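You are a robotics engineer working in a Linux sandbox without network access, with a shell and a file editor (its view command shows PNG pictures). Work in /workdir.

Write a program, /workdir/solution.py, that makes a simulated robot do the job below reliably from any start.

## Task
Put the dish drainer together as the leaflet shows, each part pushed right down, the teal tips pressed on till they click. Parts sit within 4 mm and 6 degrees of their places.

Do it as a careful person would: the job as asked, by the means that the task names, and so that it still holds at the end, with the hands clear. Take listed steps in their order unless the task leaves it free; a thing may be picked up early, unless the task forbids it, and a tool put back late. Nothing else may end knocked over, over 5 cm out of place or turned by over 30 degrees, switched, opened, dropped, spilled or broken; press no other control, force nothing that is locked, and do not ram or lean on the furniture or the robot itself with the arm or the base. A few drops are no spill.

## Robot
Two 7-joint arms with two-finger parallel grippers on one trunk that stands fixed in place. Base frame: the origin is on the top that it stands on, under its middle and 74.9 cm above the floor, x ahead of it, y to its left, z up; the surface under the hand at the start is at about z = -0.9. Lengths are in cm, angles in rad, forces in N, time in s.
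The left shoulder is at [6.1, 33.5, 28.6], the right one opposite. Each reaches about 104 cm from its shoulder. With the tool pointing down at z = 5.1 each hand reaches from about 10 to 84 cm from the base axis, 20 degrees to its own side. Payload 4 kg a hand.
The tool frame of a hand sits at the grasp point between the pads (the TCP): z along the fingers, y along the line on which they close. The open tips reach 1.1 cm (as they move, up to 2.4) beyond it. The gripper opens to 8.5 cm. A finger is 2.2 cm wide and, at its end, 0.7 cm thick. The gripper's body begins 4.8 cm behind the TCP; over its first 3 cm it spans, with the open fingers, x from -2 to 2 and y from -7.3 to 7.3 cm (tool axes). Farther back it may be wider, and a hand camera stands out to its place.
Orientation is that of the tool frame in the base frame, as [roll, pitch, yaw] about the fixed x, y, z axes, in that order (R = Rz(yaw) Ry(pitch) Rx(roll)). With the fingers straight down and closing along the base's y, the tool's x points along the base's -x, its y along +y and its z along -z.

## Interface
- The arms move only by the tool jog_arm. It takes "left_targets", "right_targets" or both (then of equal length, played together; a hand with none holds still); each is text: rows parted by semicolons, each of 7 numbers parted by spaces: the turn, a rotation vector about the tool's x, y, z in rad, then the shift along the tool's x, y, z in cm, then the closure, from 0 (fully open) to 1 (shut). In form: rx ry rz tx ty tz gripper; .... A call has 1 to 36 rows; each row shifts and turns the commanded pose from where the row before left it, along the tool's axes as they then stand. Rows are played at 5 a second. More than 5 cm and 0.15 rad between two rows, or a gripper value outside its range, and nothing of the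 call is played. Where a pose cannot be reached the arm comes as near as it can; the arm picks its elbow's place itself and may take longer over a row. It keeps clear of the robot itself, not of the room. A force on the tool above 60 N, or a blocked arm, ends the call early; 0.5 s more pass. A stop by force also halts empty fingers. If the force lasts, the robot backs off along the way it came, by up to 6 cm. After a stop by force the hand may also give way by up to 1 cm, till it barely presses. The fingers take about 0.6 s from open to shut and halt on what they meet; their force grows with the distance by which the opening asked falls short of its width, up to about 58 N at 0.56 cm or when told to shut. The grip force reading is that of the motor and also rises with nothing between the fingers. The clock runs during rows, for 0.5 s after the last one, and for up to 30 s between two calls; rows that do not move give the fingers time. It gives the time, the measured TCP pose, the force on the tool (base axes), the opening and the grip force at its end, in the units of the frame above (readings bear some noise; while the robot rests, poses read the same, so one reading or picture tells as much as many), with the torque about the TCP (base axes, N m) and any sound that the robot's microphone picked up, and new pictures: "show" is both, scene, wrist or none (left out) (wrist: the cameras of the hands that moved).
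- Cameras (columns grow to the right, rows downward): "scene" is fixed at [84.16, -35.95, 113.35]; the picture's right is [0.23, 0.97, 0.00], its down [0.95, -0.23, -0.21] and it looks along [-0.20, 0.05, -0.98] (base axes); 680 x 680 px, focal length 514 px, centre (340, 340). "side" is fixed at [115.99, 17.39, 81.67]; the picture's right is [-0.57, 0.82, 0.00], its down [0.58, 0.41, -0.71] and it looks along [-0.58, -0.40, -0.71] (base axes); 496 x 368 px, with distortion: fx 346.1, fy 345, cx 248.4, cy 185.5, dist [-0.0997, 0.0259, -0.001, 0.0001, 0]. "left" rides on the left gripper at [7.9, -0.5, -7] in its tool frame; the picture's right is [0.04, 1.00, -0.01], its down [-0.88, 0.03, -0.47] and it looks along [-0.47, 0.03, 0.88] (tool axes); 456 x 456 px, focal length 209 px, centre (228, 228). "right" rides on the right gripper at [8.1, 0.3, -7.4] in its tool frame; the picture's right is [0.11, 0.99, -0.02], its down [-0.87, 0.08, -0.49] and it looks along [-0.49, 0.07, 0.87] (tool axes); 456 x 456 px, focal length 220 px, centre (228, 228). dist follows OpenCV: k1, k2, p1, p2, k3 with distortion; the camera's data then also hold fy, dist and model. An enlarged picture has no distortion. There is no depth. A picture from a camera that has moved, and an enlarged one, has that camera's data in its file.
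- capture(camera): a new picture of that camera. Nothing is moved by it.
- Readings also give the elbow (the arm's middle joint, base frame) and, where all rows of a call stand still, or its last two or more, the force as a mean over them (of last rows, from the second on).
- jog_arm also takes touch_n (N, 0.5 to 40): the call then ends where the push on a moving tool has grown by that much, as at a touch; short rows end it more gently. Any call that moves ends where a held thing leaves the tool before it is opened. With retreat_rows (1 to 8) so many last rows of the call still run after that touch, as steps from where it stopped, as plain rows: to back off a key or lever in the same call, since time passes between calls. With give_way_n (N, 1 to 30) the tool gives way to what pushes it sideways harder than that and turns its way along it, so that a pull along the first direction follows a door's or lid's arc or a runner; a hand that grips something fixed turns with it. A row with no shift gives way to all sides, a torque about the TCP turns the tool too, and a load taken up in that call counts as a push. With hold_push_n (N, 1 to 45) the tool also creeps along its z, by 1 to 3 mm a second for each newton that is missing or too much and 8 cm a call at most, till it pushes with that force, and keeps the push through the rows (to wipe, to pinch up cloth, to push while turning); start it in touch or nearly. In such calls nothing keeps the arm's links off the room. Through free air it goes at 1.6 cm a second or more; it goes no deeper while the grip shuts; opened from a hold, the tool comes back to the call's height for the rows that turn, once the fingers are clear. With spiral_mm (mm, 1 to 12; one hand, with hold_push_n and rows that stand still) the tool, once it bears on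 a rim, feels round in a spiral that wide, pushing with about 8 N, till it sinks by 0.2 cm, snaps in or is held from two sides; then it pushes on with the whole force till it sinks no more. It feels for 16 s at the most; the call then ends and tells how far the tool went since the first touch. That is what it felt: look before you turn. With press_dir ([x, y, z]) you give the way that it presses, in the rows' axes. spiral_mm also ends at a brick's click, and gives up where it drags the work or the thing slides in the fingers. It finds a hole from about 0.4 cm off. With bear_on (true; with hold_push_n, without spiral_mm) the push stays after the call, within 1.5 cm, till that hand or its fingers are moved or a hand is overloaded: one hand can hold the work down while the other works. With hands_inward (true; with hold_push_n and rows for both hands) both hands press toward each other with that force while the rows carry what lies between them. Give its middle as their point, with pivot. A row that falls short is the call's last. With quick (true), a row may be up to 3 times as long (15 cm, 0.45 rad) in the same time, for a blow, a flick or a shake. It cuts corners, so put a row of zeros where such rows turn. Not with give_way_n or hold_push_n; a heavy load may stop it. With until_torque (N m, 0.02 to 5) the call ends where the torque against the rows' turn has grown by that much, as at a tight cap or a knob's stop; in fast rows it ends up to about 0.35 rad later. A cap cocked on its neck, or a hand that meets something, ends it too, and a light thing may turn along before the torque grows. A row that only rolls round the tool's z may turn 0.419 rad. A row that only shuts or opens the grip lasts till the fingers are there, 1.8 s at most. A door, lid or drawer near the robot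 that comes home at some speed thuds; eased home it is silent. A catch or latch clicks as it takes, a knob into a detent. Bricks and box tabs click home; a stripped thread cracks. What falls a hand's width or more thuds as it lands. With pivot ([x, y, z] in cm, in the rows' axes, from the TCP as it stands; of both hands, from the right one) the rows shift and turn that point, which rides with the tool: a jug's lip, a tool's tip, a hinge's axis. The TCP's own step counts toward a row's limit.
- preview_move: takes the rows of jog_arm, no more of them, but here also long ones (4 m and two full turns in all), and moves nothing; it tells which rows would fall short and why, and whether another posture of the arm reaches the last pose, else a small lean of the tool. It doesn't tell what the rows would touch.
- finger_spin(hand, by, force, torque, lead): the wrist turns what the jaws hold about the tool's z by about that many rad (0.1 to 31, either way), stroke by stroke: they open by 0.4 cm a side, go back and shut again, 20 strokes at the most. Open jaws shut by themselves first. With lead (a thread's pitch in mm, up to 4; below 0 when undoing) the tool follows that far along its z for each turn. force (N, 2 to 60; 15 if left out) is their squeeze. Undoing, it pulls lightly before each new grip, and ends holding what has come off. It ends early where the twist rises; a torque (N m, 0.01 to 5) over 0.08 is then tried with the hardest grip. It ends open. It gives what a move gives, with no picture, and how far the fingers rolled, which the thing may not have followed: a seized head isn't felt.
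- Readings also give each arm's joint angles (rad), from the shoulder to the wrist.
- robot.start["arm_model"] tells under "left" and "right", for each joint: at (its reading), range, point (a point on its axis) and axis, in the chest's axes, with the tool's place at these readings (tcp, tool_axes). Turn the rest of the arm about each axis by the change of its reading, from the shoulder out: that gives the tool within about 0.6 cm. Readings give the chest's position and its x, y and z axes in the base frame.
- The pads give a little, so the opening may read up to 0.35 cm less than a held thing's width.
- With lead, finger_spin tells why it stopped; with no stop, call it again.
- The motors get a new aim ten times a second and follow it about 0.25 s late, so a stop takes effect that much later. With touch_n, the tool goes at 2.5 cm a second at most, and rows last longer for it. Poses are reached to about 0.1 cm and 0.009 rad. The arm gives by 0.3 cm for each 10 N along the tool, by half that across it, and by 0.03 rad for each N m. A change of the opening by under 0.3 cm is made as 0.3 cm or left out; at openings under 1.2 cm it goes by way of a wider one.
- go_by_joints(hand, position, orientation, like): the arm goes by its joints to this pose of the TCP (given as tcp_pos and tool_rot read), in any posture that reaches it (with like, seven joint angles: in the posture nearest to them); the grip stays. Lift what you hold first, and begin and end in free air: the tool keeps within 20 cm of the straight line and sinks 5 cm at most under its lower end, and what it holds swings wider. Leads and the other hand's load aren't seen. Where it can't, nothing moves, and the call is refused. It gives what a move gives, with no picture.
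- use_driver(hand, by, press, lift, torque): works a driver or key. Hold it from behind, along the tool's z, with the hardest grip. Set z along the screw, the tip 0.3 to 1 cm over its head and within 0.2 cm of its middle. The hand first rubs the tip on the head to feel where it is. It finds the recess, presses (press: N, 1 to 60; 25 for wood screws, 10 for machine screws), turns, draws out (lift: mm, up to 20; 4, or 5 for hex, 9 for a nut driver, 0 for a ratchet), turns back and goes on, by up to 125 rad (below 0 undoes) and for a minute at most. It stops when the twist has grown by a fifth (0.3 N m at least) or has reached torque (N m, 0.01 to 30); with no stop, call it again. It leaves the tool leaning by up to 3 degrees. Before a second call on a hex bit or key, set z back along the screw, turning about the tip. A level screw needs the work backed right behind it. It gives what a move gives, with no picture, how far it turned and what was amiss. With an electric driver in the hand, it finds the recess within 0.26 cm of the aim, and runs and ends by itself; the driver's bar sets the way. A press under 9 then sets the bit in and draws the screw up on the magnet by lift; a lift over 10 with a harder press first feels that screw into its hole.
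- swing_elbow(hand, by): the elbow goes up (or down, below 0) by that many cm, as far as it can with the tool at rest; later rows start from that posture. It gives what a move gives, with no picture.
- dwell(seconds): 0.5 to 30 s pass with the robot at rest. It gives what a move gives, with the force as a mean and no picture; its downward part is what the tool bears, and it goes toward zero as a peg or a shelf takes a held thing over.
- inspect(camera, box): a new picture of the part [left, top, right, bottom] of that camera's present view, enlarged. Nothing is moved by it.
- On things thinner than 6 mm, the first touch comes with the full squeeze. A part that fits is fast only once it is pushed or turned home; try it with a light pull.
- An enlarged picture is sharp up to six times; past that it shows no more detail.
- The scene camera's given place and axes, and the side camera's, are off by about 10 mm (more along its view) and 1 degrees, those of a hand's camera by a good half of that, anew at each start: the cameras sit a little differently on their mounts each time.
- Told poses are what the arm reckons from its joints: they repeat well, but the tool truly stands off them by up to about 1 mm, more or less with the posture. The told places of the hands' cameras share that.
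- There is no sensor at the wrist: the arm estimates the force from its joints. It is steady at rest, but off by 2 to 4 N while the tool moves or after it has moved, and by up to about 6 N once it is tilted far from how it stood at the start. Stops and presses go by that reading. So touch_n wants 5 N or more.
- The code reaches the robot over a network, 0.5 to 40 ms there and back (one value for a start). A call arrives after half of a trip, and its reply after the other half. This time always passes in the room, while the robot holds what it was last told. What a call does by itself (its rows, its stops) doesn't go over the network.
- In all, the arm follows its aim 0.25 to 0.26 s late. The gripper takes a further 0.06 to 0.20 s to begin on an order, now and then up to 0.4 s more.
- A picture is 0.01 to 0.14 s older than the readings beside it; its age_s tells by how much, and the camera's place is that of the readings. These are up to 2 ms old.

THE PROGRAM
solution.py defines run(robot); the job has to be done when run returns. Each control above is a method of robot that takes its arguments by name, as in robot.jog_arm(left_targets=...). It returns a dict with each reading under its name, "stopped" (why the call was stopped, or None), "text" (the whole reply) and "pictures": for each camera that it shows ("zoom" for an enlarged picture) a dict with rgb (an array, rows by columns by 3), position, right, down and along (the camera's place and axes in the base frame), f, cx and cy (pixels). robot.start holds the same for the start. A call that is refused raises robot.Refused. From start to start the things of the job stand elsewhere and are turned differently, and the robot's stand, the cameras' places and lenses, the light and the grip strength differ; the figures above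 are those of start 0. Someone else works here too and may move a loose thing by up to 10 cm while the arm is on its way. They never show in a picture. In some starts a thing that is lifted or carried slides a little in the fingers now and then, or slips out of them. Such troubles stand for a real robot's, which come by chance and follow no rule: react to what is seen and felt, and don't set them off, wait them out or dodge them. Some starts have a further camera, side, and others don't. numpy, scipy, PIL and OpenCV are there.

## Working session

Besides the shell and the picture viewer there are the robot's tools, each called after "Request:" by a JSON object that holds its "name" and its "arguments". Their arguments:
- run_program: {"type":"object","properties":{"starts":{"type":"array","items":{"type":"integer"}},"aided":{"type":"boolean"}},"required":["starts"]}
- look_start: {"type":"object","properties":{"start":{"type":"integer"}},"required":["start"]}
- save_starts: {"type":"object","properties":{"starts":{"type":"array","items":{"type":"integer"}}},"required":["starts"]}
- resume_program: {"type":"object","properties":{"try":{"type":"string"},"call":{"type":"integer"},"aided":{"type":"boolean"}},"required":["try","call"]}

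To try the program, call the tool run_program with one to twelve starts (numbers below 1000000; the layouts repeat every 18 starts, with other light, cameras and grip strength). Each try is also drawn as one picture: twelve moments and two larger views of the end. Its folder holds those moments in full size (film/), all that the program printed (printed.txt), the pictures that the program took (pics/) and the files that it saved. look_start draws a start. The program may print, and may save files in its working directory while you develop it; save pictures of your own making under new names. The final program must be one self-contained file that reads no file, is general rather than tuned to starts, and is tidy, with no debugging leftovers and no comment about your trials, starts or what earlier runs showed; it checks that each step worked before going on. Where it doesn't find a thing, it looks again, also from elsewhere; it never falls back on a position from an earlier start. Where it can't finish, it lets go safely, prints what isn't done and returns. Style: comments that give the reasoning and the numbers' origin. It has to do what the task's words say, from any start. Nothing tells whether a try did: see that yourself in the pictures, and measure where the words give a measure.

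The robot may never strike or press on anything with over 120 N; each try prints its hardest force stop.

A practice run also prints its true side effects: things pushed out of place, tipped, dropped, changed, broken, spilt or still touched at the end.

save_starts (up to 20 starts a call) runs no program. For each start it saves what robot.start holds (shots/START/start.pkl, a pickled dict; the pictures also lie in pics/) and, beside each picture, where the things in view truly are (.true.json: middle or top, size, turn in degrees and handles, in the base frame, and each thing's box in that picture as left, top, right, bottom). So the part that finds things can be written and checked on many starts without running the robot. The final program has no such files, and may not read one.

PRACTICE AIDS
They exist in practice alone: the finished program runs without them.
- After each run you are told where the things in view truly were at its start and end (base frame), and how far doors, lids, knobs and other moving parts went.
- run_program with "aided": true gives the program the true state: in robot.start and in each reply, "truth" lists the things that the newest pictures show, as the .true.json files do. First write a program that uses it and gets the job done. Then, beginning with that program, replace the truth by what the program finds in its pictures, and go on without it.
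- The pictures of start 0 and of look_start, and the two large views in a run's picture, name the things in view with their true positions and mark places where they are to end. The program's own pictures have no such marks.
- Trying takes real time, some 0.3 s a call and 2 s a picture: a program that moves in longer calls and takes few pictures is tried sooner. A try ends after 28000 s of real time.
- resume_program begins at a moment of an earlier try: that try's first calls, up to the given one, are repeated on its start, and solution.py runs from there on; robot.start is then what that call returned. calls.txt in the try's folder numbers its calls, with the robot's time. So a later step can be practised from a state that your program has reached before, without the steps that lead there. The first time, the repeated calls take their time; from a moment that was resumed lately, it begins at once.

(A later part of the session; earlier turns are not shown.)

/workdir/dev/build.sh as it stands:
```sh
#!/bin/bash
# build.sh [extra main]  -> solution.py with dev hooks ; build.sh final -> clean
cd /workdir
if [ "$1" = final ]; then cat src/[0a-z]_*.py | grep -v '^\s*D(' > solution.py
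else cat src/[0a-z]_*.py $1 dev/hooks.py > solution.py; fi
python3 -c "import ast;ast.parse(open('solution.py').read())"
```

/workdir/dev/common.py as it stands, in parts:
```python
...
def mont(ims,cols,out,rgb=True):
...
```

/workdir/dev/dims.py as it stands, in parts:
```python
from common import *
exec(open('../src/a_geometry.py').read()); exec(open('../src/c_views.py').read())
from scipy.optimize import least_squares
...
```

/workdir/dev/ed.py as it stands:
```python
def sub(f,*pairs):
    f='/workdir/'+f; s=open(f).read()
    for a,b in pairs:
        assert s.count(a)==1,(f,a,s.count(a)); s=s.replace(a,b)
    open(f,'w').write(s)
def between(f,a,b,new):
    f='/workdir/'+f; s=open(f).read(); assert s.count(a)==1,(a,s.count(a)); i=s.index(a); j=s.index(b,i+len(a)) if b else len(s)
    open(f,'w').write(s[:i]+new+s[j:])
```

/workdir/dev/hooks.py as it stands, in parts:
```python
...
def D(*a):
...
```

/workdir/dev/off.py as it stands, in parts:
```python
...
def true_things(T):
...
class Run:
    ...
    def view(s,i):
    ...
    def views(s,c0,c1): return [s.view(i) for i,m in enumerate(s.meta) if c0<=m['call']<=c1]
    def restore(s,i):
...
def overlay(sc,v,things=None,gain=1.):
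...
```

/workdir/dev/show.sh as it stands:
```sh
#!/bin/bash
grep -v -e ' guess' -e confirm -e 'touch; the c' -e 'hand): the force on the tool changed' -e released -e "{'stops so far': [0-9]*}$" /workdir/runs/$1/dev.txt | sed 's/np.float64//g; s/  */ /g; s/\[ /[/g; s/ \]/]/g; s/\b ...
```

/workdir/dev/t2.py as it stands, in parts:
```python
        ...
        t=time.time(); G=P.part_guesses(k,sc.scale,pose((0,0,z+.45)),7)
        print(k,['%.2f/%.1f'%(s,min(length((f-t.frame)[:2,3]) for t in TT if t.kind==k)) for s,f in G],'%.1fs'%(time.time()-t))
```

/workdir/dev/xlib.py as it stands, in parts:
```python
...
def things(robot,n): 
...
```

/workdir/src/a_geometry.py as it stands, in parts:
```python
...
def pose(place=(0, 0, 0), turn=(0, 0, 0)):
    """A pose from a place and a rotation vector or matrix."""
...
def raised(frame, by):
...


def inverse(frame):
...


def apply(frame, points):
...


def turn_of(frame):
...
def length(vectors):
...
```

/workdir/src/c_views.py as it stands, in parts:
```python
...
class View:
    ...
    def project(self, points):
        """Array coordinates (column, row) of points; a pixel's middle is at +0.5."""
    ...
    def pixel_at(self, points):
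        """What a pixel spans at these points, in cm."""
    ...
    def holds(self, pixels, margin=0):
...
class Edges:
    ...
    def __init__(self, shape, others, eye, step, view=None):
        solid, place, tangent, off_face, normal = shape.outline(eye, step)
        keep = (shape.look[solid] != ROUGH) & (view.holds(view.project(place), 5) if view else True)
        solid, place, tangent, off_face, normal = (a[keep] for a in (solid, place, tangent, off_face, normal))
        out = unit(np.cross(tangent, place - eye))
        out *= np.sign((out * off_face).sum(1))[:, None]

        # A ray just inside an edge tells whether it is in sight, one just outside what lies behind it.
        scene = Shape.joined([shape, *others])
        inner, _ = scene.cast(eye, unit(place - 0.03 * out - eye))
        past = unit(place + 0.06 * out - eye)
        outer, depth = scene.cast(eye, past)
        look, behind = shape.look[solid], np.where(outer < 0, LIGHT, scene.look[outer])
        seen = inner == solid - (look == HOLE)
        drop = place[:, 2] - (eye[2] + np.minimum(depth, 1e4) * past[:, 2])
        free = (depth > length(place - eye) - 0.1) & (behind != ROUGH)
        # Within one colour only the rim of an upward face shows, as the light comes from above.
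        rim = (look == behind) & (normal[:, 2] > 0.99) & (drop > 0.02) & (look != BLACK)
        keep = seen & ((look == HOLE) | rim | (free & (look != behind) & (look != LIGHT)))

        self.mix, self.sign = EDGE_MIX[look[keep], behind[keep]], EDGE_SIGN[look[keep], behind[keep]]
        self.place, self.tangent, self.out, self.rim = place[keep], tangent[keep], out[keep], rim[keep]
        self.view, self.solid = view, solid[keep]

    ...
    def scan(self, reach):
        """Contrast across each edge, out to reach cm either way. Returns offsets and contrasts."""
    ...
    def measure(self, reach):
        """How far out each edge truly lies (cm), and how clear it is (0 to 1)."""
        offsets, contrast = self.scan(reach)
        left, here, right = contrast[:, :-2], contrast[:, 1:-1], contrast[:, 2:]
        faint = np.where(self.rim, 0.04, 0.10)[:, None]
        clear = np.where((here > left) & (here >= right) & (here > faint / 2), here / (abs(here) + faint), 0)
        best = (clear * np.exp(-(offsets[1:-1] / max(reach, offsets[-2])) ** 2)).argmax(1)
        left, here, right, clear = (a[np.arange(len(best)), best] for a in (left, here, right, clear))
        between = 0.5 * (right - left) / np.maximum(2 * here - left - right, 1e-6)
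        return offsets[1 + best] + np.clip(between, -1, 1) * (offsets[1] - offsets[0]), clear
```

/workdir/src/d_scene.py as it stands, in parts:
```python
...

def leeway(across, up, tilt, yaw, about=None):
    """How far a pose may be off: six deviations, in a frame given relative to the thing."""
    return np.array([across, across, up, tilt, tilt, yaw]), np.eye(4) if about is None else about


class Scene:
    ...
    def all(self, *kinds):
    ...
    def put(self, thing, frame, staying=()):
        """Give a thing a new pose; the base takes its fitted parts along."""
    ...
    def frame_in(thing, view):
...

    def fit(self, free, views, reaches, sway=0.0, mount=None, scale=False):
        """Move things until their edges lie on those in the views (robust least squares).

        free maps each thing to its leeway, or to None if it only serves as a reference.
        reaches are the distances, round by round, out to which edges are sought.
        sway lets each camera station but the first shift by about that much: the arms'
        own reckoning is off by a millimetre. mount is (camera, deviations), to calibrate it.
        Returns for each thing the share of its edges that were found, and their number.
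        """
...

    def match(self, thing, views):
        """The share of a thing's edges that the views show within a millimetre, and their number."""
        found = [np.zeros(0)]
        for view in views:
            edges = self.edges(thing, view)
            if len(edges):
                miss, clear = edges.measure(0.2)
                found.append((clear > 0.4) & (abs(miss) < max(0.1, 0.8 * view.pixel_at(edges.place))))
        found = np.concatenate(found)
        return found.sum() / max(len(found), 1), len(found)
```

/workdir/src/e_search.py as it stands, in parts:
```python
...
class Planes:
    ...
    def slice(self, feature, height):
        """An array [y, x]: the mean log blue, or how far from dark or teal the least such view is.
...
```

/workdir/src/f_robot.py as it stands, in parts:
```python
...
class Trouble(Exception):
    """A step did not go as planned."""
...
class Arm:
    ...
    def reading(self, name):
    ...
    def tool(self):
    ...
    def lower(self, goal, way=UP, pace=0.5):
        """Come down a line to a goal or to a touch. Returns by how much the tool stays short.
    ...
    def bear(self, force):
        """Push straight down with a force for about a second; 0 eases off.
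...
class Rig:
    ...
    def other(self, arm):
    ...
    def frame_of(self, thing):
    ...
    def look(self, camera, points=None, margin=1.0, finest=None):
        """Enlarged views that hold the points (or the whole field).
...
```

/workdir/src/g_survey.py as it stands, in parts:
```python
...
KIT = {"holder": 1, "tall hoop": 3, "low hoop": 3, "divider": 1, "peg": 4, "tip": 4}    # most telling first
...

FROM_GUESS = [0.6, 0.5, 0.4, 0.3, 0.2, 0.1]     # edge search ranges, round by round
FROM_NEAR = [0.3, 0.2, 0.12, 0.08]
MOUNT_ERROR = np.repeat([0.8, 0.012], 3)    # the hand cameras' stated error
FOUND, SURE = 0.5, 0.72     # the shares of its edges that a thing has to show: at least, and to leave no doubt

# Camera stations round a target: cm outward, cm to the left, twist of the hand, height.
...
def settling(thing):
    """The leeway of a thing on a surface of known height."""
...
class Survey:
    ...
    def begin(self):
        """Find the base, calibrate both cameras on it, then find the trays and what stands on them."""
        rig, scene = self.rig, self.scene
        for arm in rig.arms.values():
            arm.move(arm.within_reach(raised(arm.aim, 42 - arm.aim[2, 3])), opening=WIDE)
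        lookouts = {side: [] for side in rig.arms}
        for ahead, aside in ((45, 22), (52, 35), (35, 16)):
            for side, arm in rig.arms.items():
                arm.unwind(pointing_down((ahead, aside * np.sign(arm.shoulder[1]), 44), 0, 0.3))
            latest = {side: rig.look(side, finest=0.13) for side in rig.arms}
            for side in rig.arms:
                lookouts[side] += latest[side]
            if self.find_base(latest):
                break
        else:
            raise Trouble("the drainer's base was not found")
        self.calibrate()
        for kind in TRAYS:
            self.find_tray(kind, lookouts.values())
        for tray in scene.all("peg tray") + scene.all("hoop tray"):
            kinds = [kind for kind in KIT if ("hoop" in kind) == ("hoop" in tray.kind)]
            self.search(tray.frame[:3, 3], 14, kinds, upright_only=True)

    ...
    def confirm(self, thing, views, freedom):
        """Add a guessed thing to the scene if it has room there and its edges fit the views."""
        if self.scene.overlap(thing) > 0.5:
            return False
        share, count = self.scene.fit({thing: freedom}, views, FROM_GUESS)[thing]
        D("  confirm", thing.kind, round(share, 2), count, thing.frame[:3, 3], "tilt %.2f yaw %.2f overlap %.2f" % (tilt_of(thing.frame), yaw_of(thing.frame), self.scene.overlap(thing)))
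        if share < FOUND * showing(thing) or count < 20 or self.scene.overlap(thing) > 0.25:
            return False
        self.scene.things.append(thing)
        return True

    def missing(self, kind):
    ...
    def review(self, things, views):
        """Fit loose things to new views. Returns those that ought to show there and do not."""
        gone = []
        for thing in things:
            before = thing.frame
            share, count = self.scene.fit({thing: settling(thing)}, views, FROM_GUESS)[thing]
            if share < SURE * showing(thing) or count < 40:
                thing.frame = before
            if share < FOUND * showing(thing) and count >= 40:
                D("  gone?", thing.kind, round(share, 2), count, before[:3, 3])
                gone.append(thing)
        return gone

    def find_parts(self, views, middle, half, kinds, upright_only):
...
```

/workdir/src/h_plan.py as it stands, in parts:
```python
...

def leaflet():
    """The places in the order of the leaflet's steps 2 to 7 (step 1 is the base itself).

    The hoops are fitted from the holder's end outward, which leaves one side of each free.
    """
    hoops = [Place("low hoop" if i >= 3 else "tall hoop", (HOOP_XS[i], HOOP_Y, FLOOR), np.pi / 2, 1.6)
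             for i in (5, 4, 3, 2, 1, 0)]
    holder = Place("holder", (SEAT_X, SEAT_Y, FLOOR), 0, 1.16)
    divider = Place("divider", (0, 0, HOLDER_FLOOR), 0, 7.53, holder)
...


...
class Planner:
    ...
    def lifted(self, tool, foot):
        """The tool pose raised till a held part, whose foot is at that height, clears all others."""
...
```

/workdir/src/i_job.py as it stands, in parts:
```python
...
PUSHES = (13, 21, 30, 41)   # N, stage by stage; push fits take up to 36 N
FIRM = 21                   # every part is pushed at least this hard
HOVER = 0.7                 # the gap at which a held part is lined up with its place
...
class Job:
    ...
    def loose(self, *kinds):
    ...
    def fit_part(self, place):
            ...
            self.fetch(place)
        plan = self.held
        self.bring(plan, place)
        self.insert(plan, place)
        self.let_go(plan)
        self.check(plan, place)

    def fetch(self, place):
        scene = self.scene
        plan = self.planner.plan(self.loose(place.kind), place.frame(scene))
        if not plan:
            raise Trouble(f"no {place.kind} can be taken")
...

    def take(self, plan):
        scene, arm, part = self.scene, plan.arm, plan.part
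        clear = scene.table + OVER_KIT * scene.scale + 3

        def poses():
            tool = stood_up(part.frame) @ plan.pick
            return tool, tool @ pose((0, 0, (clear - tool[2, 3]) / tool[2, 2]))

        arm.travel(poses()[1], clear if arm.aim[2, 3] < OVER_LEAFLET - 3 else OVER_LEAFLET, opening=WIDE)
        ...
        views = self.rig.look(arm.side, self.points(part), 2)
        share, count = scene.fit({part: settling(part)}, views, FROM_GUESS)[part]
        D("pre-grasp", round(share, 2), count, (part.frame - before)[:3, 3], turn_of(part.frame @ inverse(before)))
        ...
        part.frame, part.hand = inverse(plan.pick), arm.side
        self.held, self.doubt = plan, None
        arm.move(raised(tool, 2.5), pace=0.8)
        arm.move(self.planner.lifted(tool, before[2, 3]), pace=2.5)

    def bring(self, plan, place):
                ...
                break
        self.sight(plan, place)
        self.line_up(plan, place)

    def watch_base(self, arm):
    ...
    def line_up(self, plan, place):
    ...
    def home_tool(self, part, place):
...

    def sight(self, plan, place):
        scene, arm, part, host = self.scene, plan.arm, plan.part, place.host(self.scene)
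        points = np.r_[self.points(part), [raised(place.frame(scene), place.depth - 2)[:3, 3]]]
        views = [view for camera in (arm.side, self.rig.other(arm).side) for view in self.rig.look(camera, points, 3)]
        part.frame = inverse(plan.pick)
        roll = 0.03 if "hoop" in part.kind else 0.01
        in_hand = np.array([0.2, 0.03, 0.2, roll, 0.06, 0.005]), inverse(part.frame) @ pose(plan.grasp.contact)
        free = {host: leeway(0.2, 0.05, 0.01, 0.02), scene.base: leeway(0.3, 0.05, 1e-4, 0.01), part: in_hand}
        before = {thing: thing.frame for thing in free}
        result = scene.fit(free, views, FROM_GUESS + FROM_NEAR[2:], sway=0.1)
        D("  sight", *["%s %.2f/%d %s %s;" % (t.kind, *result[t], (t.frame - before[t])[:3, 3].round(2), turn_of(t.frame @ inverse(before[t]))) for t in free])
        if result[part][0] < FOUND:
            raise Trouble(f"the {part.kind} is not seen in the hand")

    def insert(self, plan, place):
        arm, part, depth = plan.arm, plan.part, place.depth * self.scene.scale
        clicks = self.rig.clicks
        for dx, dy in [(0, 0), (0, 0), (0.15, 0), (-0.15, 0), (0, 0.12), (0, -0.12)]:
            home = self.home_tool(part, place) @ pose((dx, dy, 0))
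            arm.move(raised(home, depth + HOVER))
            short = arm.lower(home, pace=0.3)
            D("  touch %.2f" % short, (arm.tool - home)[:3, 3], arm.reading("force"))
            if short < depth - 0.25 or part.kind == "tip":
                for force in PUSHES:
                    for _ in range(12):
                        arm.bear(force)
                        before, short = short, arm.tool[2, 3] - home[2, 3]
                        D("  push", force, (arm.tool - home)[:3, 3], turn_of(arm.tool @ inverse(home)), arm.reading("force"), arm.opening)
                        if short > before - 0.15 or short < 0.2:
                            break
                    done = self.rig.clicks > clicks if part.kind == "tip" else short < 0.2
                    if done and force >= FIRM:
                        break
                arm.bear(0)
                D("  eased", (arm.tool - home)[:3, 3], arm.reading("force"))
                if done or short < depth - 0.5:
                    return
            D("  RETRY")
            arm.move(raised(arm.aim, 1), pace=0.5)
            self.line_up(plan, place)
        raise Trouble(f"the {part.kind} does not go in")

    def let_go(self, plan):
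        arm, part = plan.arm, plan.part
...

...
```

Request:
{"name": "run_program", "arguments": {"starts": [1,3]}}

```text
start 1: the program ran to its end; ended at 378 s after 330 calls; force stops 0; side effects: none; picture: runs/011_start1/film.png
truly, at the start (base frame, cm): drainer base middle [49.9, -9.2, 0.7], turned 84.0 degrees; tall black hoop middle [54.6, -39.3, 4.9], turned -125.0 degrees; tall black hoop middle [65.3, -39.1, 4.9], turned 68.0 degrees; tall black hoop middle [56.3, -34.5, 4.9], turned 74.0 degrees; low teal hoop middle [68.8, -44.8, 3.1], turned -123.0 degrees; low teal hoop middle [57.5, -46.2, 3.1], turned -112.0 degrees; low teal hoop middle [65.9, -33.7, 3.1], turned -96.0 degrees; black peg middle [62.2, 26.1, 4.3], turned 38.0 degrees; black peg middle [59.1, 24.2, 4.3], turned 67.0 degrees; black peg middle [55.7, 21.4, 4.3], turned 22.0 degrees; black peg middle [51.6, 18.9, 4.3], turned -37.0 degrees; cutlery holder middle [48.4, 30.1, 3.9], turned -58.0 degrees; black divider middle [56.9, 34.9, 4.9], turned 124.0 degrees; teal tip middle [60.3, 30.9, 0.5], turned -141.0 degrees; teal tip middle [56.2, 27.2, 0.5], turned -85.0 degrees; teal tip middle [53.7, 25.2, 0.5], turned 19.0 degrees
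truly, at the end (base frame, cm): drainer base middle [49.9, -9.2, 0.7], turned 84.0 degrees; tall black hoop middle [45.6, -21.6, 5.8], turned -96.0 degrees; tall black hoop middle [45.9, -18.8, 5.8], turned 85.0 degrees; tall black hoop middle [46.2, -16.0, 5.8], turned 85.0 degrees; low teal hoop middle [46.7, -10.5, 4.0], turned -96.0 degrees; low teal hoop middle [47.0, -7.7, 4.0], turned -96.0 degrees; low teal hoop middle [46.4, -13.2, 4.0], turned -96.0 degrees; black peg middle [62.2, 26.1, 4.3], turned 38.0 degrees; black peg middle [59.1, 24.2, 4.3], turned 67.0 degrees; black peg middle [55.7, 21.4, 4.3], turned 22.0 degrees; black peg middle [51.6, 18.9, 4.3], turned -37.0 degrees; cutlery holder middle [47.8, 1.1, 4.8], turned -96.0 degrees; black divider middle [56.8, 34.8, 4.9], turned 124.0 degrees; teal tip middle [60.3, 30.9, 0.5], turned -141.0 degrees; teal tip middle [56.2, 27.2, 0.5], turned -85.0 degrees; teal tip middle [53.7, 25.2, 0.5], turned 19.0 degrees
no divider can be taken
no divider can be taken
no divider can be taken
no divider can be taken
a divider could not be fitted

start 3: the program ran to its end; ended at 505 s after 443 calls; force stops 0; side effects: dr divider is still touched; picture: runs/011_start3/film.png
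truly, at the start (base frame, cm): drainer base middle [56.9, 0.9, 1.4], turned 101.0 degrees; tall black hoop middle [65.4, -32.3, 5.4], turned -102.0 degrees; tall black hoop middle [73.8, -27.8, 5.4], turned 165.0 degrees; tall black hoop middle [59.7, -21.8, 5.4], turned 111.0 degrees; low teal hoop middle [71.6, -24.1, 3.7], turned 164.0 degrees; low teal hoop middle [64.0, -26.0, 3.7], turned -48.0 degrees; low teal hoop middle [68.3, -20.0, 3.7], turned -59.0 degrees; black peg middle [67.6, 29.2, 4.9], turned -153.0 degrees; black peg middle [60.0, 31.2, 4.9], turned -98.0 degrees; black peg middle [54.8, 27.3, 4.9], turned 107.0 degrees; black peg middle [50.4, 27.9, 4.9], turned 154.0 degrees; cutlery holder middle [53.7, 39.6, 4.4], turned 137.0 degrees; black divider middle [63.2, 42.2, 5.5], turned 103.0 degrees; teal tip middle [62.7, 33.8, 1.2], turned 30.0 degrees; teal tip middle [59.9, 35.0, 1.2], turned -79.0 degrees; teal tip middle [54.9, 33.1, 1.2], turned 75.0 degrees
truly, at the end (base frame, cm): drainer base middle [56.9, 0.9, 1.4], turned 101.0 degrees; tall black hoop middle [56.0, -9.1, 6.3], turned -79.0 degrees; tall black hoop middle [56.5, -11.7, 6.3], turned 101.0 degrees; tall black hoop middle [55.5, -6.4, 6.3], turned 101.0 degrees; low teal hoop middle [54.9, -3.8, 4.6], turned -79.0 degrees; low teal hoop middle [54.4, -1.2, 4.6], turned -79.0 degrees; low teal hoop middle [53.8, 1.5, 4.6], turned -79.0 degrees; black peg middle [67.6, 29.2, 4.9], turned -153.0 degrees; black peg middle [60.0, 31.2, 4.9], turned -98.0 degrees; black peg middle [54.8, 27.3, 4.9], turned 107.0 degrees; black peg middle [50.4, 27.9, 4.9], turned 154.0 degrees; cutlery holder middle [52.1, 9.6, 18.5], turned 101.0 degrees; black divider middle [52.1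, 9.7, 20.1], turned 101.0 degrees; teal tip middle [62.7, 33.8, 1.2], turned 30.0 degrees; teal tip middle [59.8, 35.0, 1.2], turned -79.0 degrees; teal tip middle [54.9, 33.0, 1.2], turned 75.0 degrees
the divider is no longer where it was
the divider does not sit in its place
the divider is not seen in the hand
the divider is not seen in the hand
a divider could not be fitted
```

```bash
cd /workdir && dev/show.sh 011_start1 190 | awk '/PLAN 5/,0' | head -40; grep -e 'confirm div' -e 'guess div' -e gone runs/011_start1/dev.txt | head; echo; dev/show.sh 011_start3 190 | awk '/PLAN 7/,0' | head -60
```

```text
 302.3 #266 === PLAN 5 tall hoop right cost .0 at [54.428 -39.369 -.397] lean .00 open 2.4
 304.9 #268 pre-grasp 1.0 211 [-.067 .177 .003] [.022 .023 .006]
 310.3 #271 gripped .76 of .80 [1.4, -.2, .6] [-.012 .027 -.022]
 314.8 #278 sight base .92/482 [.12 .12 -.01] [-. . .002]; tall hoop .99/297 [.24 -.03 -.01] [.005 -.002 .003];
 317.2 #281 sight base .90/550 [.03 .03 -.01] [-. . .]; tall hoop .97/327 [.18 -.04 .03] [.003 -.007 -.001];
 320.6 #283 touch .12 [.021 -.053 .123] [-2.1, -.7, 3.5]
 322.5 #284 push 13 [-.009 -.083 -.027] [. .004 -.005] [-1.6, -.3, 12.9] .76
 324.5 #285 push 21 [-.009 -.063 -.037] [-.002 .002 -.005] [-2.9, -.4, 21.2] .76
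 326.4 #286 eased [.001 -.003 -.017] [-2.5, -1.0, .9]
 331.3 #294 CHECK .99 347 [.056 .12 -.06] [.01 -.007 .] tilt .012 base [49.856 -9.107 -.903]
 331.3 #294 === PLAN 6 holder left cost .1 at [48.21 30.085 -.398] lean .00 open 7.2
 345.2 #299 pre-grasp .99 453 [.112 .016 -.003] [-.001 -.005 -.001]
 351.6 #303 gripped 5.6 of 5.60 [-.2, -.5, .5] [-.019 -.079 -.044]
 356.8 #310 sight base .94/499 [-.13 -.01 -.09] [-. . -.003]; holder .98/525 [.02 -.05 .1] [.002 -.005 -.002];
 359.6 #313 sight base .85/392 [.07 -. .04] [-. . .]; holder .90/565 [.03 .01 .08] [-.005 -.006 -.001];
 362.9 #315 touch .03 [-.042 .029 .031] [-.1, -.8, -.4]
 364.8 #316 push 13 [-.012 .079 .001] [-. .004 -.001] [2.4, -1.7, 11.4] 5.6
 366.8 #317 push 21 [-.022 .079 -.009] [-.001 -.001 -.001] [2.1, -1.1, 18.9] 5.6
 368.7 #318 eased [-.052 .099 -.019] [1.0, -.1, 1.3]
 373.2 #326 CHECK .92 629 [.068 .082 -.058] [.004 .002 -.001] tilt .005 base [49.807 -9.148 -.917]
 373.2 #326 TROUBLE no divider can be taken
 375.7 #327 TROUBLE no divider can be taken
 376.4 #328 TROUBLE no divider can be taken
 377.1 #329 TROUBLE no divider can be taken
 377.9 #330 real 430 s; calls 371 s of which pictures 66 s (173)
 109.5 #92  guess divider 0.39
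 109.5 #92   confirm divider 0.27 519 [46.165 30.233 -0.372] tilt 0.07 yaw 0.49 overlap 0.09
 109.5 #92  guess divider 0.32
 109.5 #92   confirm divider 0.5 652 [56.545 34.505 -0.388] tilt 0.04 yaw 2.27 overlap 0.17
 109.5 #92  guess divider 0.31
 109.5 #92   confirm divider 0.28 272 [44.747 27.687 -0.375] tilt 0.10 yaw 2.09 overlap 0.24
 109.5 #92  guess divider 0.27
 109.5 #92  guess divider 0.27
 109.5 #92   confirm divider 0.23 494 [51.392 28.879 -0.383] tilt 0.04 yaw 0.67 overlap 0.44
 109.5 #92  guess divider 0.25

 377.6 #327 === PLAN 7 divider left cost .3 at [63.003 42.324 .428] lean .00 open 2.0
 381.8 #329 pre-grasp .73 186 [.198 -.756 .007] [-.058 -.029 -.]
 381.8 #329 TROUBLE the divider is no longer where it was
 407.4 #356 missing {} []
 407.4 #356 === PLAN 7 divider left cost .3 at [63.058 42.197 .387] lean .00 open 2.0
 420.3 #359 pre-grasp .81 178 [.118 -.524 .01] [-.044 -.012 -.004]
 425.3 #363 gripped .39 of .38 [-.4, -.5, .9] [.022 .027 .015]
 430.6 #370 sight holder 1.00/406 [-.14 .21 -.05] [.001 .004 .002]; base .86/302 [-.12 .2 -.05] [. -. -.001]; divider .94/196 [-.61 -.01 -.01] [-. -.003 .001];
 432.7 #373 sight holder .99/398 [-.01 -.01 -.01] [.001 -. -.001]; base .86/312 [-. . -.02] [. -. -.]; divider .97/201 [-.59 -.01 -.] [-.002 .003 -.001];
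 436.8 #376 touch 7.26 [.053 -.022 7.262] [-1.0, .2, .9]
 436.8 #376 RETRY
 438.7 #380 sight holder .96/411 [-.07 .03 .53] [-.004 .003 .003]; base .85/300 [-.01 -.03 -.] [. -. .001]; divider .95/189 [-.59 .03 .03] [-.004 .002 -.003];
 443.3 #383 touch 6.68 [.037 -.04 6.682] [-.7, .3, .1]
 445.2 #384 push 13 [.017 -.04 6.672] [-.001 -.001 -.007] [-.3, -.3, 12.1] .39
 447.1 #385 push 21 [-.113 .01 4.312] [-.003 -.001 -.005] [.7, -1.4, 7.4] .39
 449.1 #386 push 21 [-.093 -. 2.042] [-.002 .003 -.006] [1.3, -1.7, 6.6] .39
 451.0 #387 push 21 [-.073 -. -.188] [-.004 .003 -.006] [.9, -3.0, 7.0] .39
 452.9 #388 eased [.007 -.03 -.028] [-1.2, -1.0, -.5]
 457.9 #396 CHECK .93 170 [.145 -.149 .291] [-.015 -.013 -.011] tilt .017 base [56.973 .99 -.102]
 457.9 #396 TROUBLE the divider does not sit in its place
 482.8 #423 missing {} []
 482.8 #423 === PLAN 7 divider left cost .2 at [52.163 9.953 1.794] lean .00 open 2.0
 493.0 #426 pre-grasp .98 126 [.034 -.137 -.001] [-.004 -.002 .012]
 497.2 #429 gripped .39 of .38 [-.2, -.1, 1.6] [-.054 -.002 -.007]
 500.8 #436 sight holder .10/406 [-.29 .1 .01] [.011 .001 -.015]; base .84/285 [-.14 .18 -.11] [. -. -.001]; divider .07/201 [-.18 .04 .22] [-.004 .006 -.002];
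 500.8 #436 TROUBLE the divider is not seen in the hand
 503.5 #442 sight holder .16/403 [-.1 .19 -.01] [-.023 -.02 .005]; base .85/285 [-.17 .17 -.07] [. -. -.002]; divider .13/203 [-.14 .11 .21] [-.008 .008 .001];
 503.5 #442 TROUBLE the divider is not seen in the hand
 505.3 #443 real 585 s; calls 518 s of which pictures 90 s (237)
```

```bash
cd /workdir/dev && cat > a.py <<'EOF'
from off import *
ims=[]
for n in (1,3):
    r=Run(f'011_start{n}'); sc=r.scene
    idx=[i for i,m in enumerate(r.meta) if any(k=='tip' for k,f,h,p in m['things'])]
    r.restore(idx[0]); V=[r.view(i) for i,m in enumerate(r.meta[:idx[0]]) if len(m['things'])==3]
    T=[t for t in true_things(r.T) if t.kind=='divider'][0]; print([t for t in r.T if 'divider' in t['name']])
    sc.things=[t for t in sc.things if t.kind!='divider']
    f0=T.frame
    print(sc.fit({T:leeway(.5,.003,.15,.2)},V,FROM_GUESS*2)[T],(T.frame-f0)[:3,3],turn_of(inverse(f0)@T.frame))
    sc.things.append(T); k=0
    for v in V:
        p=v.project(apply(T.frame,[0,0,5]))
        if v.holds(p,30) and k<5:
            k+=1; v.rgb=cv2.resize(cv2.getRectSubPix(v.rgb,(200,200),(int(p[0])-.5,int(p[1])-.5)),(600,600)); v.middle=(v.middle-(p.astype(int)-100))*3; v.f*=3
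            ims.append(cv2.resize(overlay(sc,v,[T]+sc.all('peg tray'),1.2),(330,330),interpolation=cv2.INTER_AREA))
mont(ims,5,'/tmp/m.png')
EOF
python3 a.py
```

```text
[{'name': 'black divider', 'centre': [56.9, 34.9, 4.9], 'size': [4.9, 0.4, 10.6], 'yaw': 124.0, 'tilt': 1, 'foot_top_z': [-0.4, 10.2], 'box': [277, 240, 311, 277]}]
(0.8632478632478633, 585) [-0.044  0.08  -0.   ] [-0.014 -0.001 -0.01 ]
[{'name': 'black divider', 'centre': [63.2, 42.2, 5.5], 'size': [4.7, 0.4, 10.2], 'yaw': 103.0, 'tilt': 0, 'foot_top_z': [0.3, 10.6], 'box': [254, 272, 289, 311]}]
(0.797244094488189, 508) [-0.084  0.078 -0.001] [ 0.01  -0.    -0.008]
```

View /tmp/m.png

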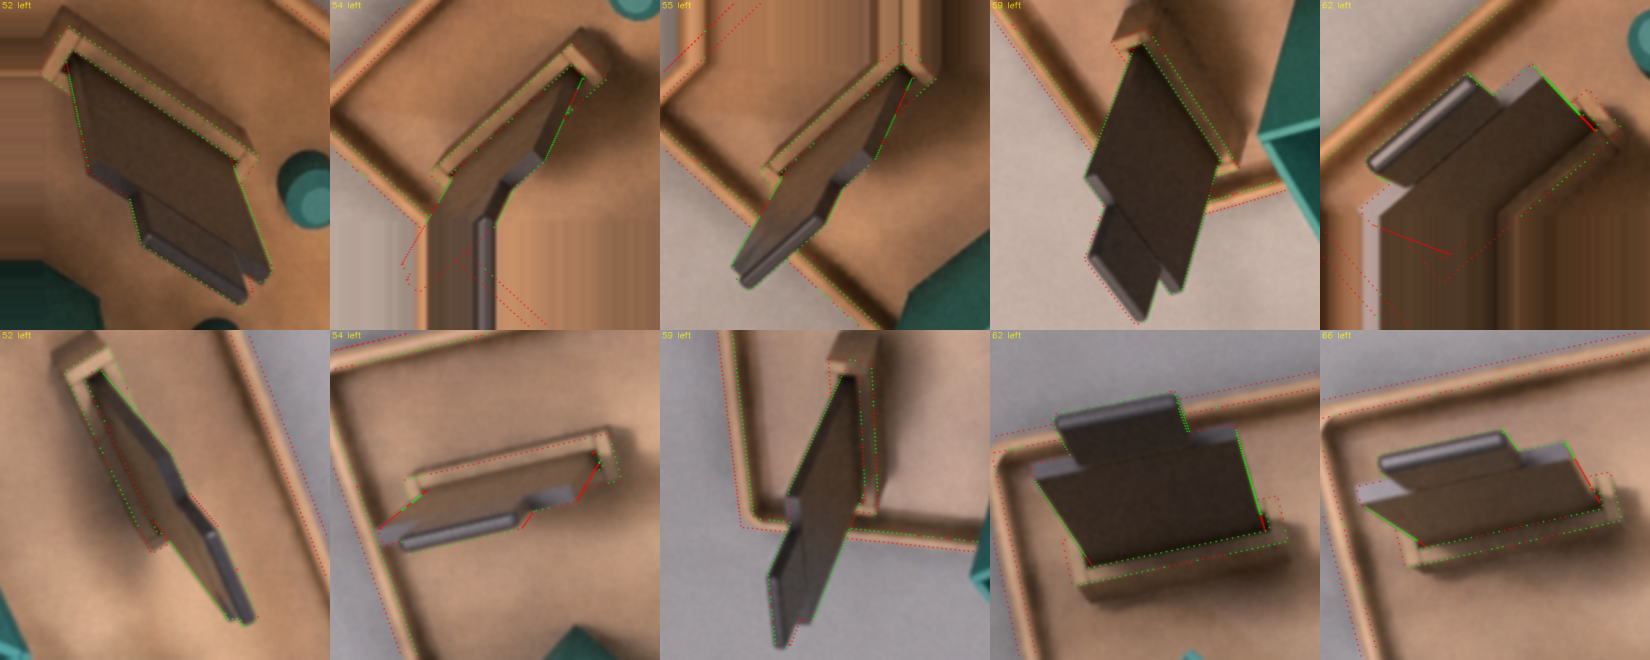

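```bash
cd /workdir/dev && python3 - <<'EOF'
from ed import *
between('src/d_scene.py','    def fit(self, free','    def match(self','''    def fit(self, free, views, reaches, sway=0.0, mount=None, scale=False, hunt=()):
        """Move things until their edges lie on those in the views (robust least squares).

        free maps each thing to its leeway, or to None if it only serves as a reference.
        reaches are the distances, round by round, out to which edges are sought.
        sway lets each camera station but the first shift by about that much: the arms'
        own reckoning is off by a millimetre. mount is (camera, deviations), to calibrate it.
        The things in hunt are first tried all over their leeway.
        Returns for each thing the share of its edges that were found, and their number.
        """
        deviations = {thing: spec[0] for thing, spec in free.items() if spec}
        if sway:
            deviations.update({view.station: np.repeat([sway, sway / 100], 3) for view in views
                               if mount or view.station != views[0].station})
        if mount:
            deviations["mount"] = mount[1]
        if scale:
            deviations["scale"] = np.full(6, 0.03)
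        column = {key: slice(6 * i, 6 * i + 6) for i, key in enumerate(deviations)}
        prior = np.concatenate([[], *deviations.values()]) ** -2.0
        total = np.zeros(len(prior))
        # A camera's corrections count from its told pose, a thing's from where it was believed to be.
        so_far = {view.station: view.shift for view in views} | ({"mount": self.mounts[mount[0]]} if mount else {})
        for key in so_far.keys() & column.keys():
            total[column[key]] = np.r_[so_far[key][:3, 3], turn_of(so_far[key])]

        def advance(key, step):
            total[column[key]] += step
            move = pose(*step.reshape(2, 3))
            if key == "scale":
                self.scale *= 1 + step[0]
            elif key == "mount":
                self.mounts[mount[0]] = self.mounts[mount[0]] @ move
            elif key in free:
                self.put(key, key.frame @ free[key][1] @ move @ inverse(free[key][1]), free)
            for view in views:
                if view.station == key:
                    view.shift = view.shift @ move

        for thing in hunt:
            advance(thing, self.best_step(thing, free[thing], views))
        for reach in reaches:
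            matrix, vector = np.diag(prior), -prior * total
            for view, (thing, spec) in itertools.product(views, free.items()):
                edges = self.edges(thing, view)
                if len(edges) < 6:
                    continue
                miss, clear = edges.measure(reach)
                # Neighbouring points err alike, so a picture counts as 40 points at most.
                weight = (clear / (1 + (miss / (0.3 * reach + 0.5 * view.pixel_at(edges.place))) ** 2)
                          / (0.01 + 0.1 * reach) ** 2 / max(1, len(edges) / 40))
                slope = np.zeros((len(edges), len(prior)))
                frame = self.frame_in(thing, view)
                if spec:
                    slope[:, column[thing]] = edges.slope(frame @ spec[1])
                if view.station in column:
                    slope[:, column[view.station]] = -edges.slope(view.frame)
                if mount and view.camera == mount[0]:
                    slope[:, column["mount"]] = -edges.slope(view.frame)
                if scale and spec:
                    slope[:, column["scale"].start] = ((edges.place - frame[:3, 3]) * edges.out).sum(1)
                matrix += slope.T @ (slope * weight[:, None])
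                vector += slope.T @ (miss * weight)
            steps = np.linalg.solve(matrix, vector)
            for key, part in column.items():
                advance(key, steps[part])
        return {thing: self.match(thing, views) for thing in free}

    def best_step(self, thing, spec, views, reach=2.0, cell=0.04):
        """The shift and turn within a leeway that puts most of a thing's edges on clear ones.

        Glints and shadows add false edges, on which a plain fit can catch. So many steps are
        drawn at random, and the best of them are scattered afresh ever more narrowly.
        """
        grid = np.arange(-reach, reach, cell)
        slopes, clears = [np.zeros((1, 6))], [np.zeros((1, len(grid)))]
        for view in views:
            edges = self.edges(thing, view)
            if len(edges):
                offsets, contrast = edges.scan(reach + 0.1)
                contrast = np.maximum(contrast[:, np.searchsorted(offsets, grid - (offsets[1] - offsets[0]) / 2)], 0)
                slopes.append(edges.slope(self.frame_in(thing, view) @ spec[1]))
                clears.append(contrast ** 2 / (contrast ** 2 + edges.faint ** 2))
        every = 1 + sum(map(len, slopes)) // 400
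        slope, clear = np.concatenate(slopes)[::every], np.concatenate(clears)[::every]
        random, steps = np.random.default_rng(0), np.zeros((50, 6))
        for scatter, blur in ((1, 0.15), (0.35, 0.1), (0.15, 0.06)):
            steps = np.r_[steps, steps.repeat(40, 0) + random.normal(0, scatter, (2000, 6)) * spec[0]]
            table = ndimage.gaussian_filter1d(ndimage.maximum_filter1d(clear, 3), blur / cell)
            cells = np.clip(np.round((steps @ slope.T + reach) / cell).astype(int), 0, len(grid) - 1)
            score = table[np.arange(len(slope)), cells].mean(1) - 0.005 * ((steps / spec[0]) ** 2).sum(1)
            steps = steps[np.argsort(-score)[:50]]
        return steps[0]

    def locate(self, thing, spec, views):
        """Hunt for one thing and fit it. Returns the share of its edges found, and their number."""
        return self.fit({thing: spec}, views, FROM_NEAR, hunt=[thing])[thing]

''')
sub('src/d_scene.py',('def leeway(','''FROM_GUESS = [0.6, 0.5, 0.4, 0.3, 0.2, 0.1]     # edge search ranges, round by round
FROM_NEAR = [0.3, 0.2, 0.12, 0.08]


def leeway('''))
sub('src/c_views.py',("""        faint = np.where(self.rim, 0.04, 0.10)[:, None]
        clear = np.where((here > left) & (here >= right) & (here > faint / 2), here / (abs(here) + faint), 0)
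""","""        clear = np.where((here > left) & (here >= right) & (here > self.faint / 2), here / (abs(here) + self.faint), 0)
"""),
("""        self.place, self.tangent, self.out, self.rim = place[keep], tangent[keep], out[keep], rim[keep]
""","""        self.place, self.tangent, self.out = place[keep], tangent[keep], out[keep]
        self.faint = np.where(rim[keep], 0.04, 0.10)[:, None]   # the contrast that counts as half clear
"""))
sub('src/g_survey.py',("""FROM_GUESS = [0.6, 0.5, 0.4, 0.3, 0.2, 0.1]     # edge search ranges, round by round
FROM_NEAR = [0.3, 0.2, 0.12, 0.08]
""",""),
("self.scene.fit({thing: freedom}, views, FROM_GUESS)[thing]","self.scene.locate(thing, freedom, views)"),
("self.scene.fit({thing: settling(thing)}, views, FROM_GUESS)[thing]","self.scene.locate(thing, settling(thing), views)"))
sub('src/i_job.py',("scene.fit({part: settling(part)}, views, FROM_GUESS)[part]","scene.locate(part, settling(part), views)"))
EOF
cat > t3.py <<'EOF'
# part finding on the survey pictures of runs
from off import *
import off
class FR: pass
log=[]
off.D=lambda *a: log.append(a)
for name in sys.argv[1:]:
    r=Run(name); sc=r.scene; rig=FR(); rig.scene=sc; S=Survey(rig); t0=time.time(); log.clear()
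    key=[tuple(k for k,*_ in m['things']) for m in r.meta]
    groups=[[i for i,_ in g] for k,g in itertools.groupby(enumerate(key),lambda e:e[1]) if len(k)>=3][:2]
    r.restore(groups[0][0])
    for g,tray in zip(groups,sc.all('peg tray')+sc.all('hoop tray')):
        S.find_parts([r.view(i) for i in g],tray.frame[:3,3],14,[k for k in KIT if ('hoop' in k)==('hoop' in tray.kind)],True)
    TT=true_things(r.T); out={}; bad=[]
    for l in log:
        if l[0]=='  confirm':
            d=min([length(l[4][:2]-t.frame[:2,3]) for t in TT if t.kind==l[1]]+[9])
            if d<.8 or l[2]>.6: out.setdefault(l[1],[]).append('%.2f/%.1f'%(l[2],d))
            else: bad.append((l[2],l[1]))
    print(name,'; '.join(k[:4]+' '+' '.join(v) for k,v in out.items()).replace('0.','.'),'| false',sorted(bad)[-2:],{k:S.missing(k) for k in KIT if S.missing(k)},'%.0fs'%(time.time()-t0))
EOF
python3 t3.py 010_start10 011_start1 011_start3 2>&1 | tail
```

```text
010_start10 hold .98/.1; divi .86/.2; peg .89/.0 .91/.1 .90/.1 .95/.0; tip .92/.0 .90/.1 .87/.1 .92/6.3; tall .88/.0 .92/.1 .88/.0; low  .96/.1 .92/.1 .97/.0 | false [] {} 8s
011_start1 hold .99/.2; divi .86/.1; peg .91/.1 .85/.1 .87/.2 .75/.1; tip .91/.1 .95/.1 .95/5.4 .92/.2; tall .90/.1 .87/.1 .86/.1; low  .97/.1 .98/.1 .98/.1 | false [(0.27, 'divider')] {} 8s
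011_start3 hold .95/.1; divi .78/.1; peg .79/.1 .76/.1 .93/.2 .86/.1; tip .91/4.3 .84/.1 .94/.1 .86/.1; tall .94/.1 .95/.1 .94/.1; low  .91/.1 .96/.1 .95/.1 | false [] {} 8s
```

```bash
cd /workdir/dev && python3 - <<'EOF'
from ed import *
between('src/i_job.py','    def sight(self','    def let_go(self','''    def sight(self, plan, place):
        scene, arm, part, host = self.scene, plan.arm, plan.part, place.host(self.scene)
        points = np.r_[self.points(part), [raised(place.frame(scene), place.depth - 2)[:3, 3]]]
        views = [view for camera in (arm.side, self.rig.other(arm).side) for view in self.rig.look(camera, points, 3)]
        play = np.array([0.2, 0.03, 0.2, 0.03 if "hoop" in part.kind else 0.01, 0.06, 0.005])
        part.frame = self.grip
        for slid in (1, 3, 3, 1):
            in_hand = play * [slid, 1, slid, slid, slid, slid], inverse(part.frame) @ pose(plan.grasp.contact)
            free = {host: leeway(0.2, 0.05, 0.02, 0.02), scene.base: leeway(0.3, 0.05, 1e-4, 0.01), part: in_hand}
            before = {thing: thing.frame for thing in free}
            result = scene.fit(free, views, [0.4] + FROM_NEAR, sway=0.1, hunt=[part])
            D("  sight", slid, arm.opening, *["%s %.2f/%d %s %s;" % (t.kind, *result[t], (t.frame - before[t])[:3, 3].round(2), turn_of(t.frame @ inverse(before[t]))) for t in free])
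            if result[part][0] > SURE:
                break
        if result[part][0] < FOUND:
            raise Trouble(f"the {part.kind} is not seen in the hand")
        if length((part.frame - self.grip)[:3, 3]) > 0.4:
            D("  SLID")
            self.grip = part.frame

    def insert(self, plan, place):
        arm, part, depth = plan.arm, plan.part, place.depth * self.scene.scale
        for dx, dy in [(0, 0), (0, 0), (0.15, 0), (-0.15, 0), (0, 0.12), (0, -0.12)]:
            self.line_up(plan, place)
            home = self.home_tool(part, place) @ pose((dx, dy, 0))
            arm.move(raised(home, depth + HOVER))
            if self.press(arm, home, place):
                return
            D("  RETRY")
            arm.move(raised(home, depth + HOVER), pace=0.5)
        raise Trouble(f"the {part.kind} does not go in")

    def press(self, arm, home, place):
        clicks = self.rig.clicks
        short = arm.lower(raised(home, -1.2), pace=0.3) - 1.2
        D("  touch %.2f" % short, (arm.tool - home)[:3, 3], arm.reading("force"))
        for force in PUSHES:
            before = np.inf
            while -0.6 < short < before - 0.25:
                arm.bear(force)
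                before, short = short, arm.tool[2, 3] - home[2, 3]
                D("  push", force, (arm.tool - home)[:3, 3], turn_of(arm.tool @ inverse(home)), arm.reading("force"), arm.opening)
            if force >= FIRM and (self.rig.clicks > clicks if place.kind == "tip" else short < 0.2):
                break
        if arm.push:
            arm.bear(0)
        return self.rig.clicks > clicks if place.kind == "tip" else short < place.depth * self.scene.scale - 0.5

''')
sub('src/i_job.py',
("""        self.sight(plan, place)
        self.line_up(plan, place)
""","""        self.sight(plan, place)
"""),
("""        plan = self.held
        self.bring(plan, place)
        self.insert(plan, place)
""","""        plan = self.held
        if not (place.holds(self.scene, self.rig.frame_of(plan.part))
                and self.press(plan.arm, self.home_tool(plan.part, place), place)):
            self.bring(plan, place)
            self.insert(plan, place)
"""),
("""        plan = self.planner.plan(self.loose(place.kind), place.frame(scene))
""","""        parts = self.loose(place.kind)
        plan = self.planner.plan([part for part in parts if place.holds(scene, part.frame)] or parts, place.frame(scene))
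"""),
("""        self.held, self.doubt = plan, None
        arm.move(raised(tool, 2.5), pace=0.8)
        arm.move(self.planner.lifted(tool, before[2, 3]), pace=2.5)
""","""        self.held, self.grip, self.doubt = plan, part.frame, None
"""),
("""        scene, arm, part = self.scene, plan.arm, plan.part
        for _ in range(3):
            home""","""        scene, arm, part = self.scene, plan.arm, plan.part
        top = self.planner.lifted(arm.aim, self.points(part)[:, 2].min())
        if top[2, 3] > arm.aim[2, 3] + 2.5:
            arm.move(raised(arm.aim, 2.5), pace=0.8)
            arm.move(top, pace=2.5)
        for _ in range(3):
            home"""))
sub('src/h_plan.py',('''

def leaflet():''','''
    def holds(self, scene, frame):
        """Whether a part at this pose is in this place or on its mouth."""
        off = inverse(self.frame(scene, frame)) @ frame
        return length(off[:2, 3]) < 0.5 and -0.5 < off[2, 3] < self.depth * scene.scale + 0.3 and length(turn_of(off)) < 0.2


def leaflet():'''))
open('show.sh','w').write('''#!/bin/bash
grep -v -e ' guess' -e confirm -e 'touch; the c' -e 'hand): touch' -e released -e "{'stops so far': [0-9]*}$" /workdir/runs/$1/dev.txt | sed 's/np.float64//g; s/  */ /g; s/\\[ /[/g; s/ \\]/]/g; s/\\b0\\./\\./g' | cut -c1-${2:-220}
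''')
open('sum.py','w').write('''# one line per part
import sys,re,glob
for d in sorted(sum([glob.glob('/workdir/runs/'+a) for a in sys.argv[1:]],[])):
    out=[];cur=None;odd=[]
    for l in open(d+'/dev.txt'):
        w=l.split()
        if len(w)<3: continue
        if w[2]=='===': cur=dict(n=w[4],pre='',si=[],to=[],f=0,ck='');out.append(cur)
        elif w[2]=='pre-grasp': cur['pre']=w[3]
        elif w[2]=='sight': cur['si'].append(float(re.findall(r' ([\\d.]+)/\\d+',l)[-1]))
        elif w[2]=='touch': cur['to'].append(w[3])
        elif w[2]=='push': cur['f']=max(cur['f'],int(w[3]))
        elif w[2]=='CHECK':
            v=[float(x) for x in re.findall(r'\\[(.*?)\\]',l)[0].split()]; cur['ck']=(float(w[3]),(v[0]**2+v[1]**2)**.5,v[2],float(re.findall(r'tilt ([\\d.]+)',l)[0]))
        elif w[2] in('TROUBLE','SLID','DROPPED','BASE','RETRY','gone?','missing','RELAY','FINAL') or w[2]=='>' and 'touch' not in l.split('}',1)[1] and 'snap' not in l: odd.append(re.sub(r'\\s+',' ',l.replace('np.float64','').replace('array',''))[:170]+(' (part %s)'%cur['n'] if cur else ''))
    C=[c['ck'] for c in out if c['ck']] or [(0,0,0,0)]
    print(d.split('/')[-1],'plans',len(out),'min pre',min([c['pre'] for c in out if c['pre']]+['9']),'min sight',min(sum([c['si'] for c in out],[9])),'forces>21',[(c['n'],c['f']) for c in out if c['f']>21],
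      'check: share>=%.2f lat<=%.2f z %.2f..%.2f tilt<=%.3f'%(min(c[0] for c in C),max(c[1] for c in C),min(c[2] for c in C),max(c[2] for c in C),max(c[3] for c in C)),'|',l.strip()[:26])
    for o in odd[:14]: print('   ',o)
''')
EOF
cd /workdir && dev/build.sh
```

```text
(no output)
```

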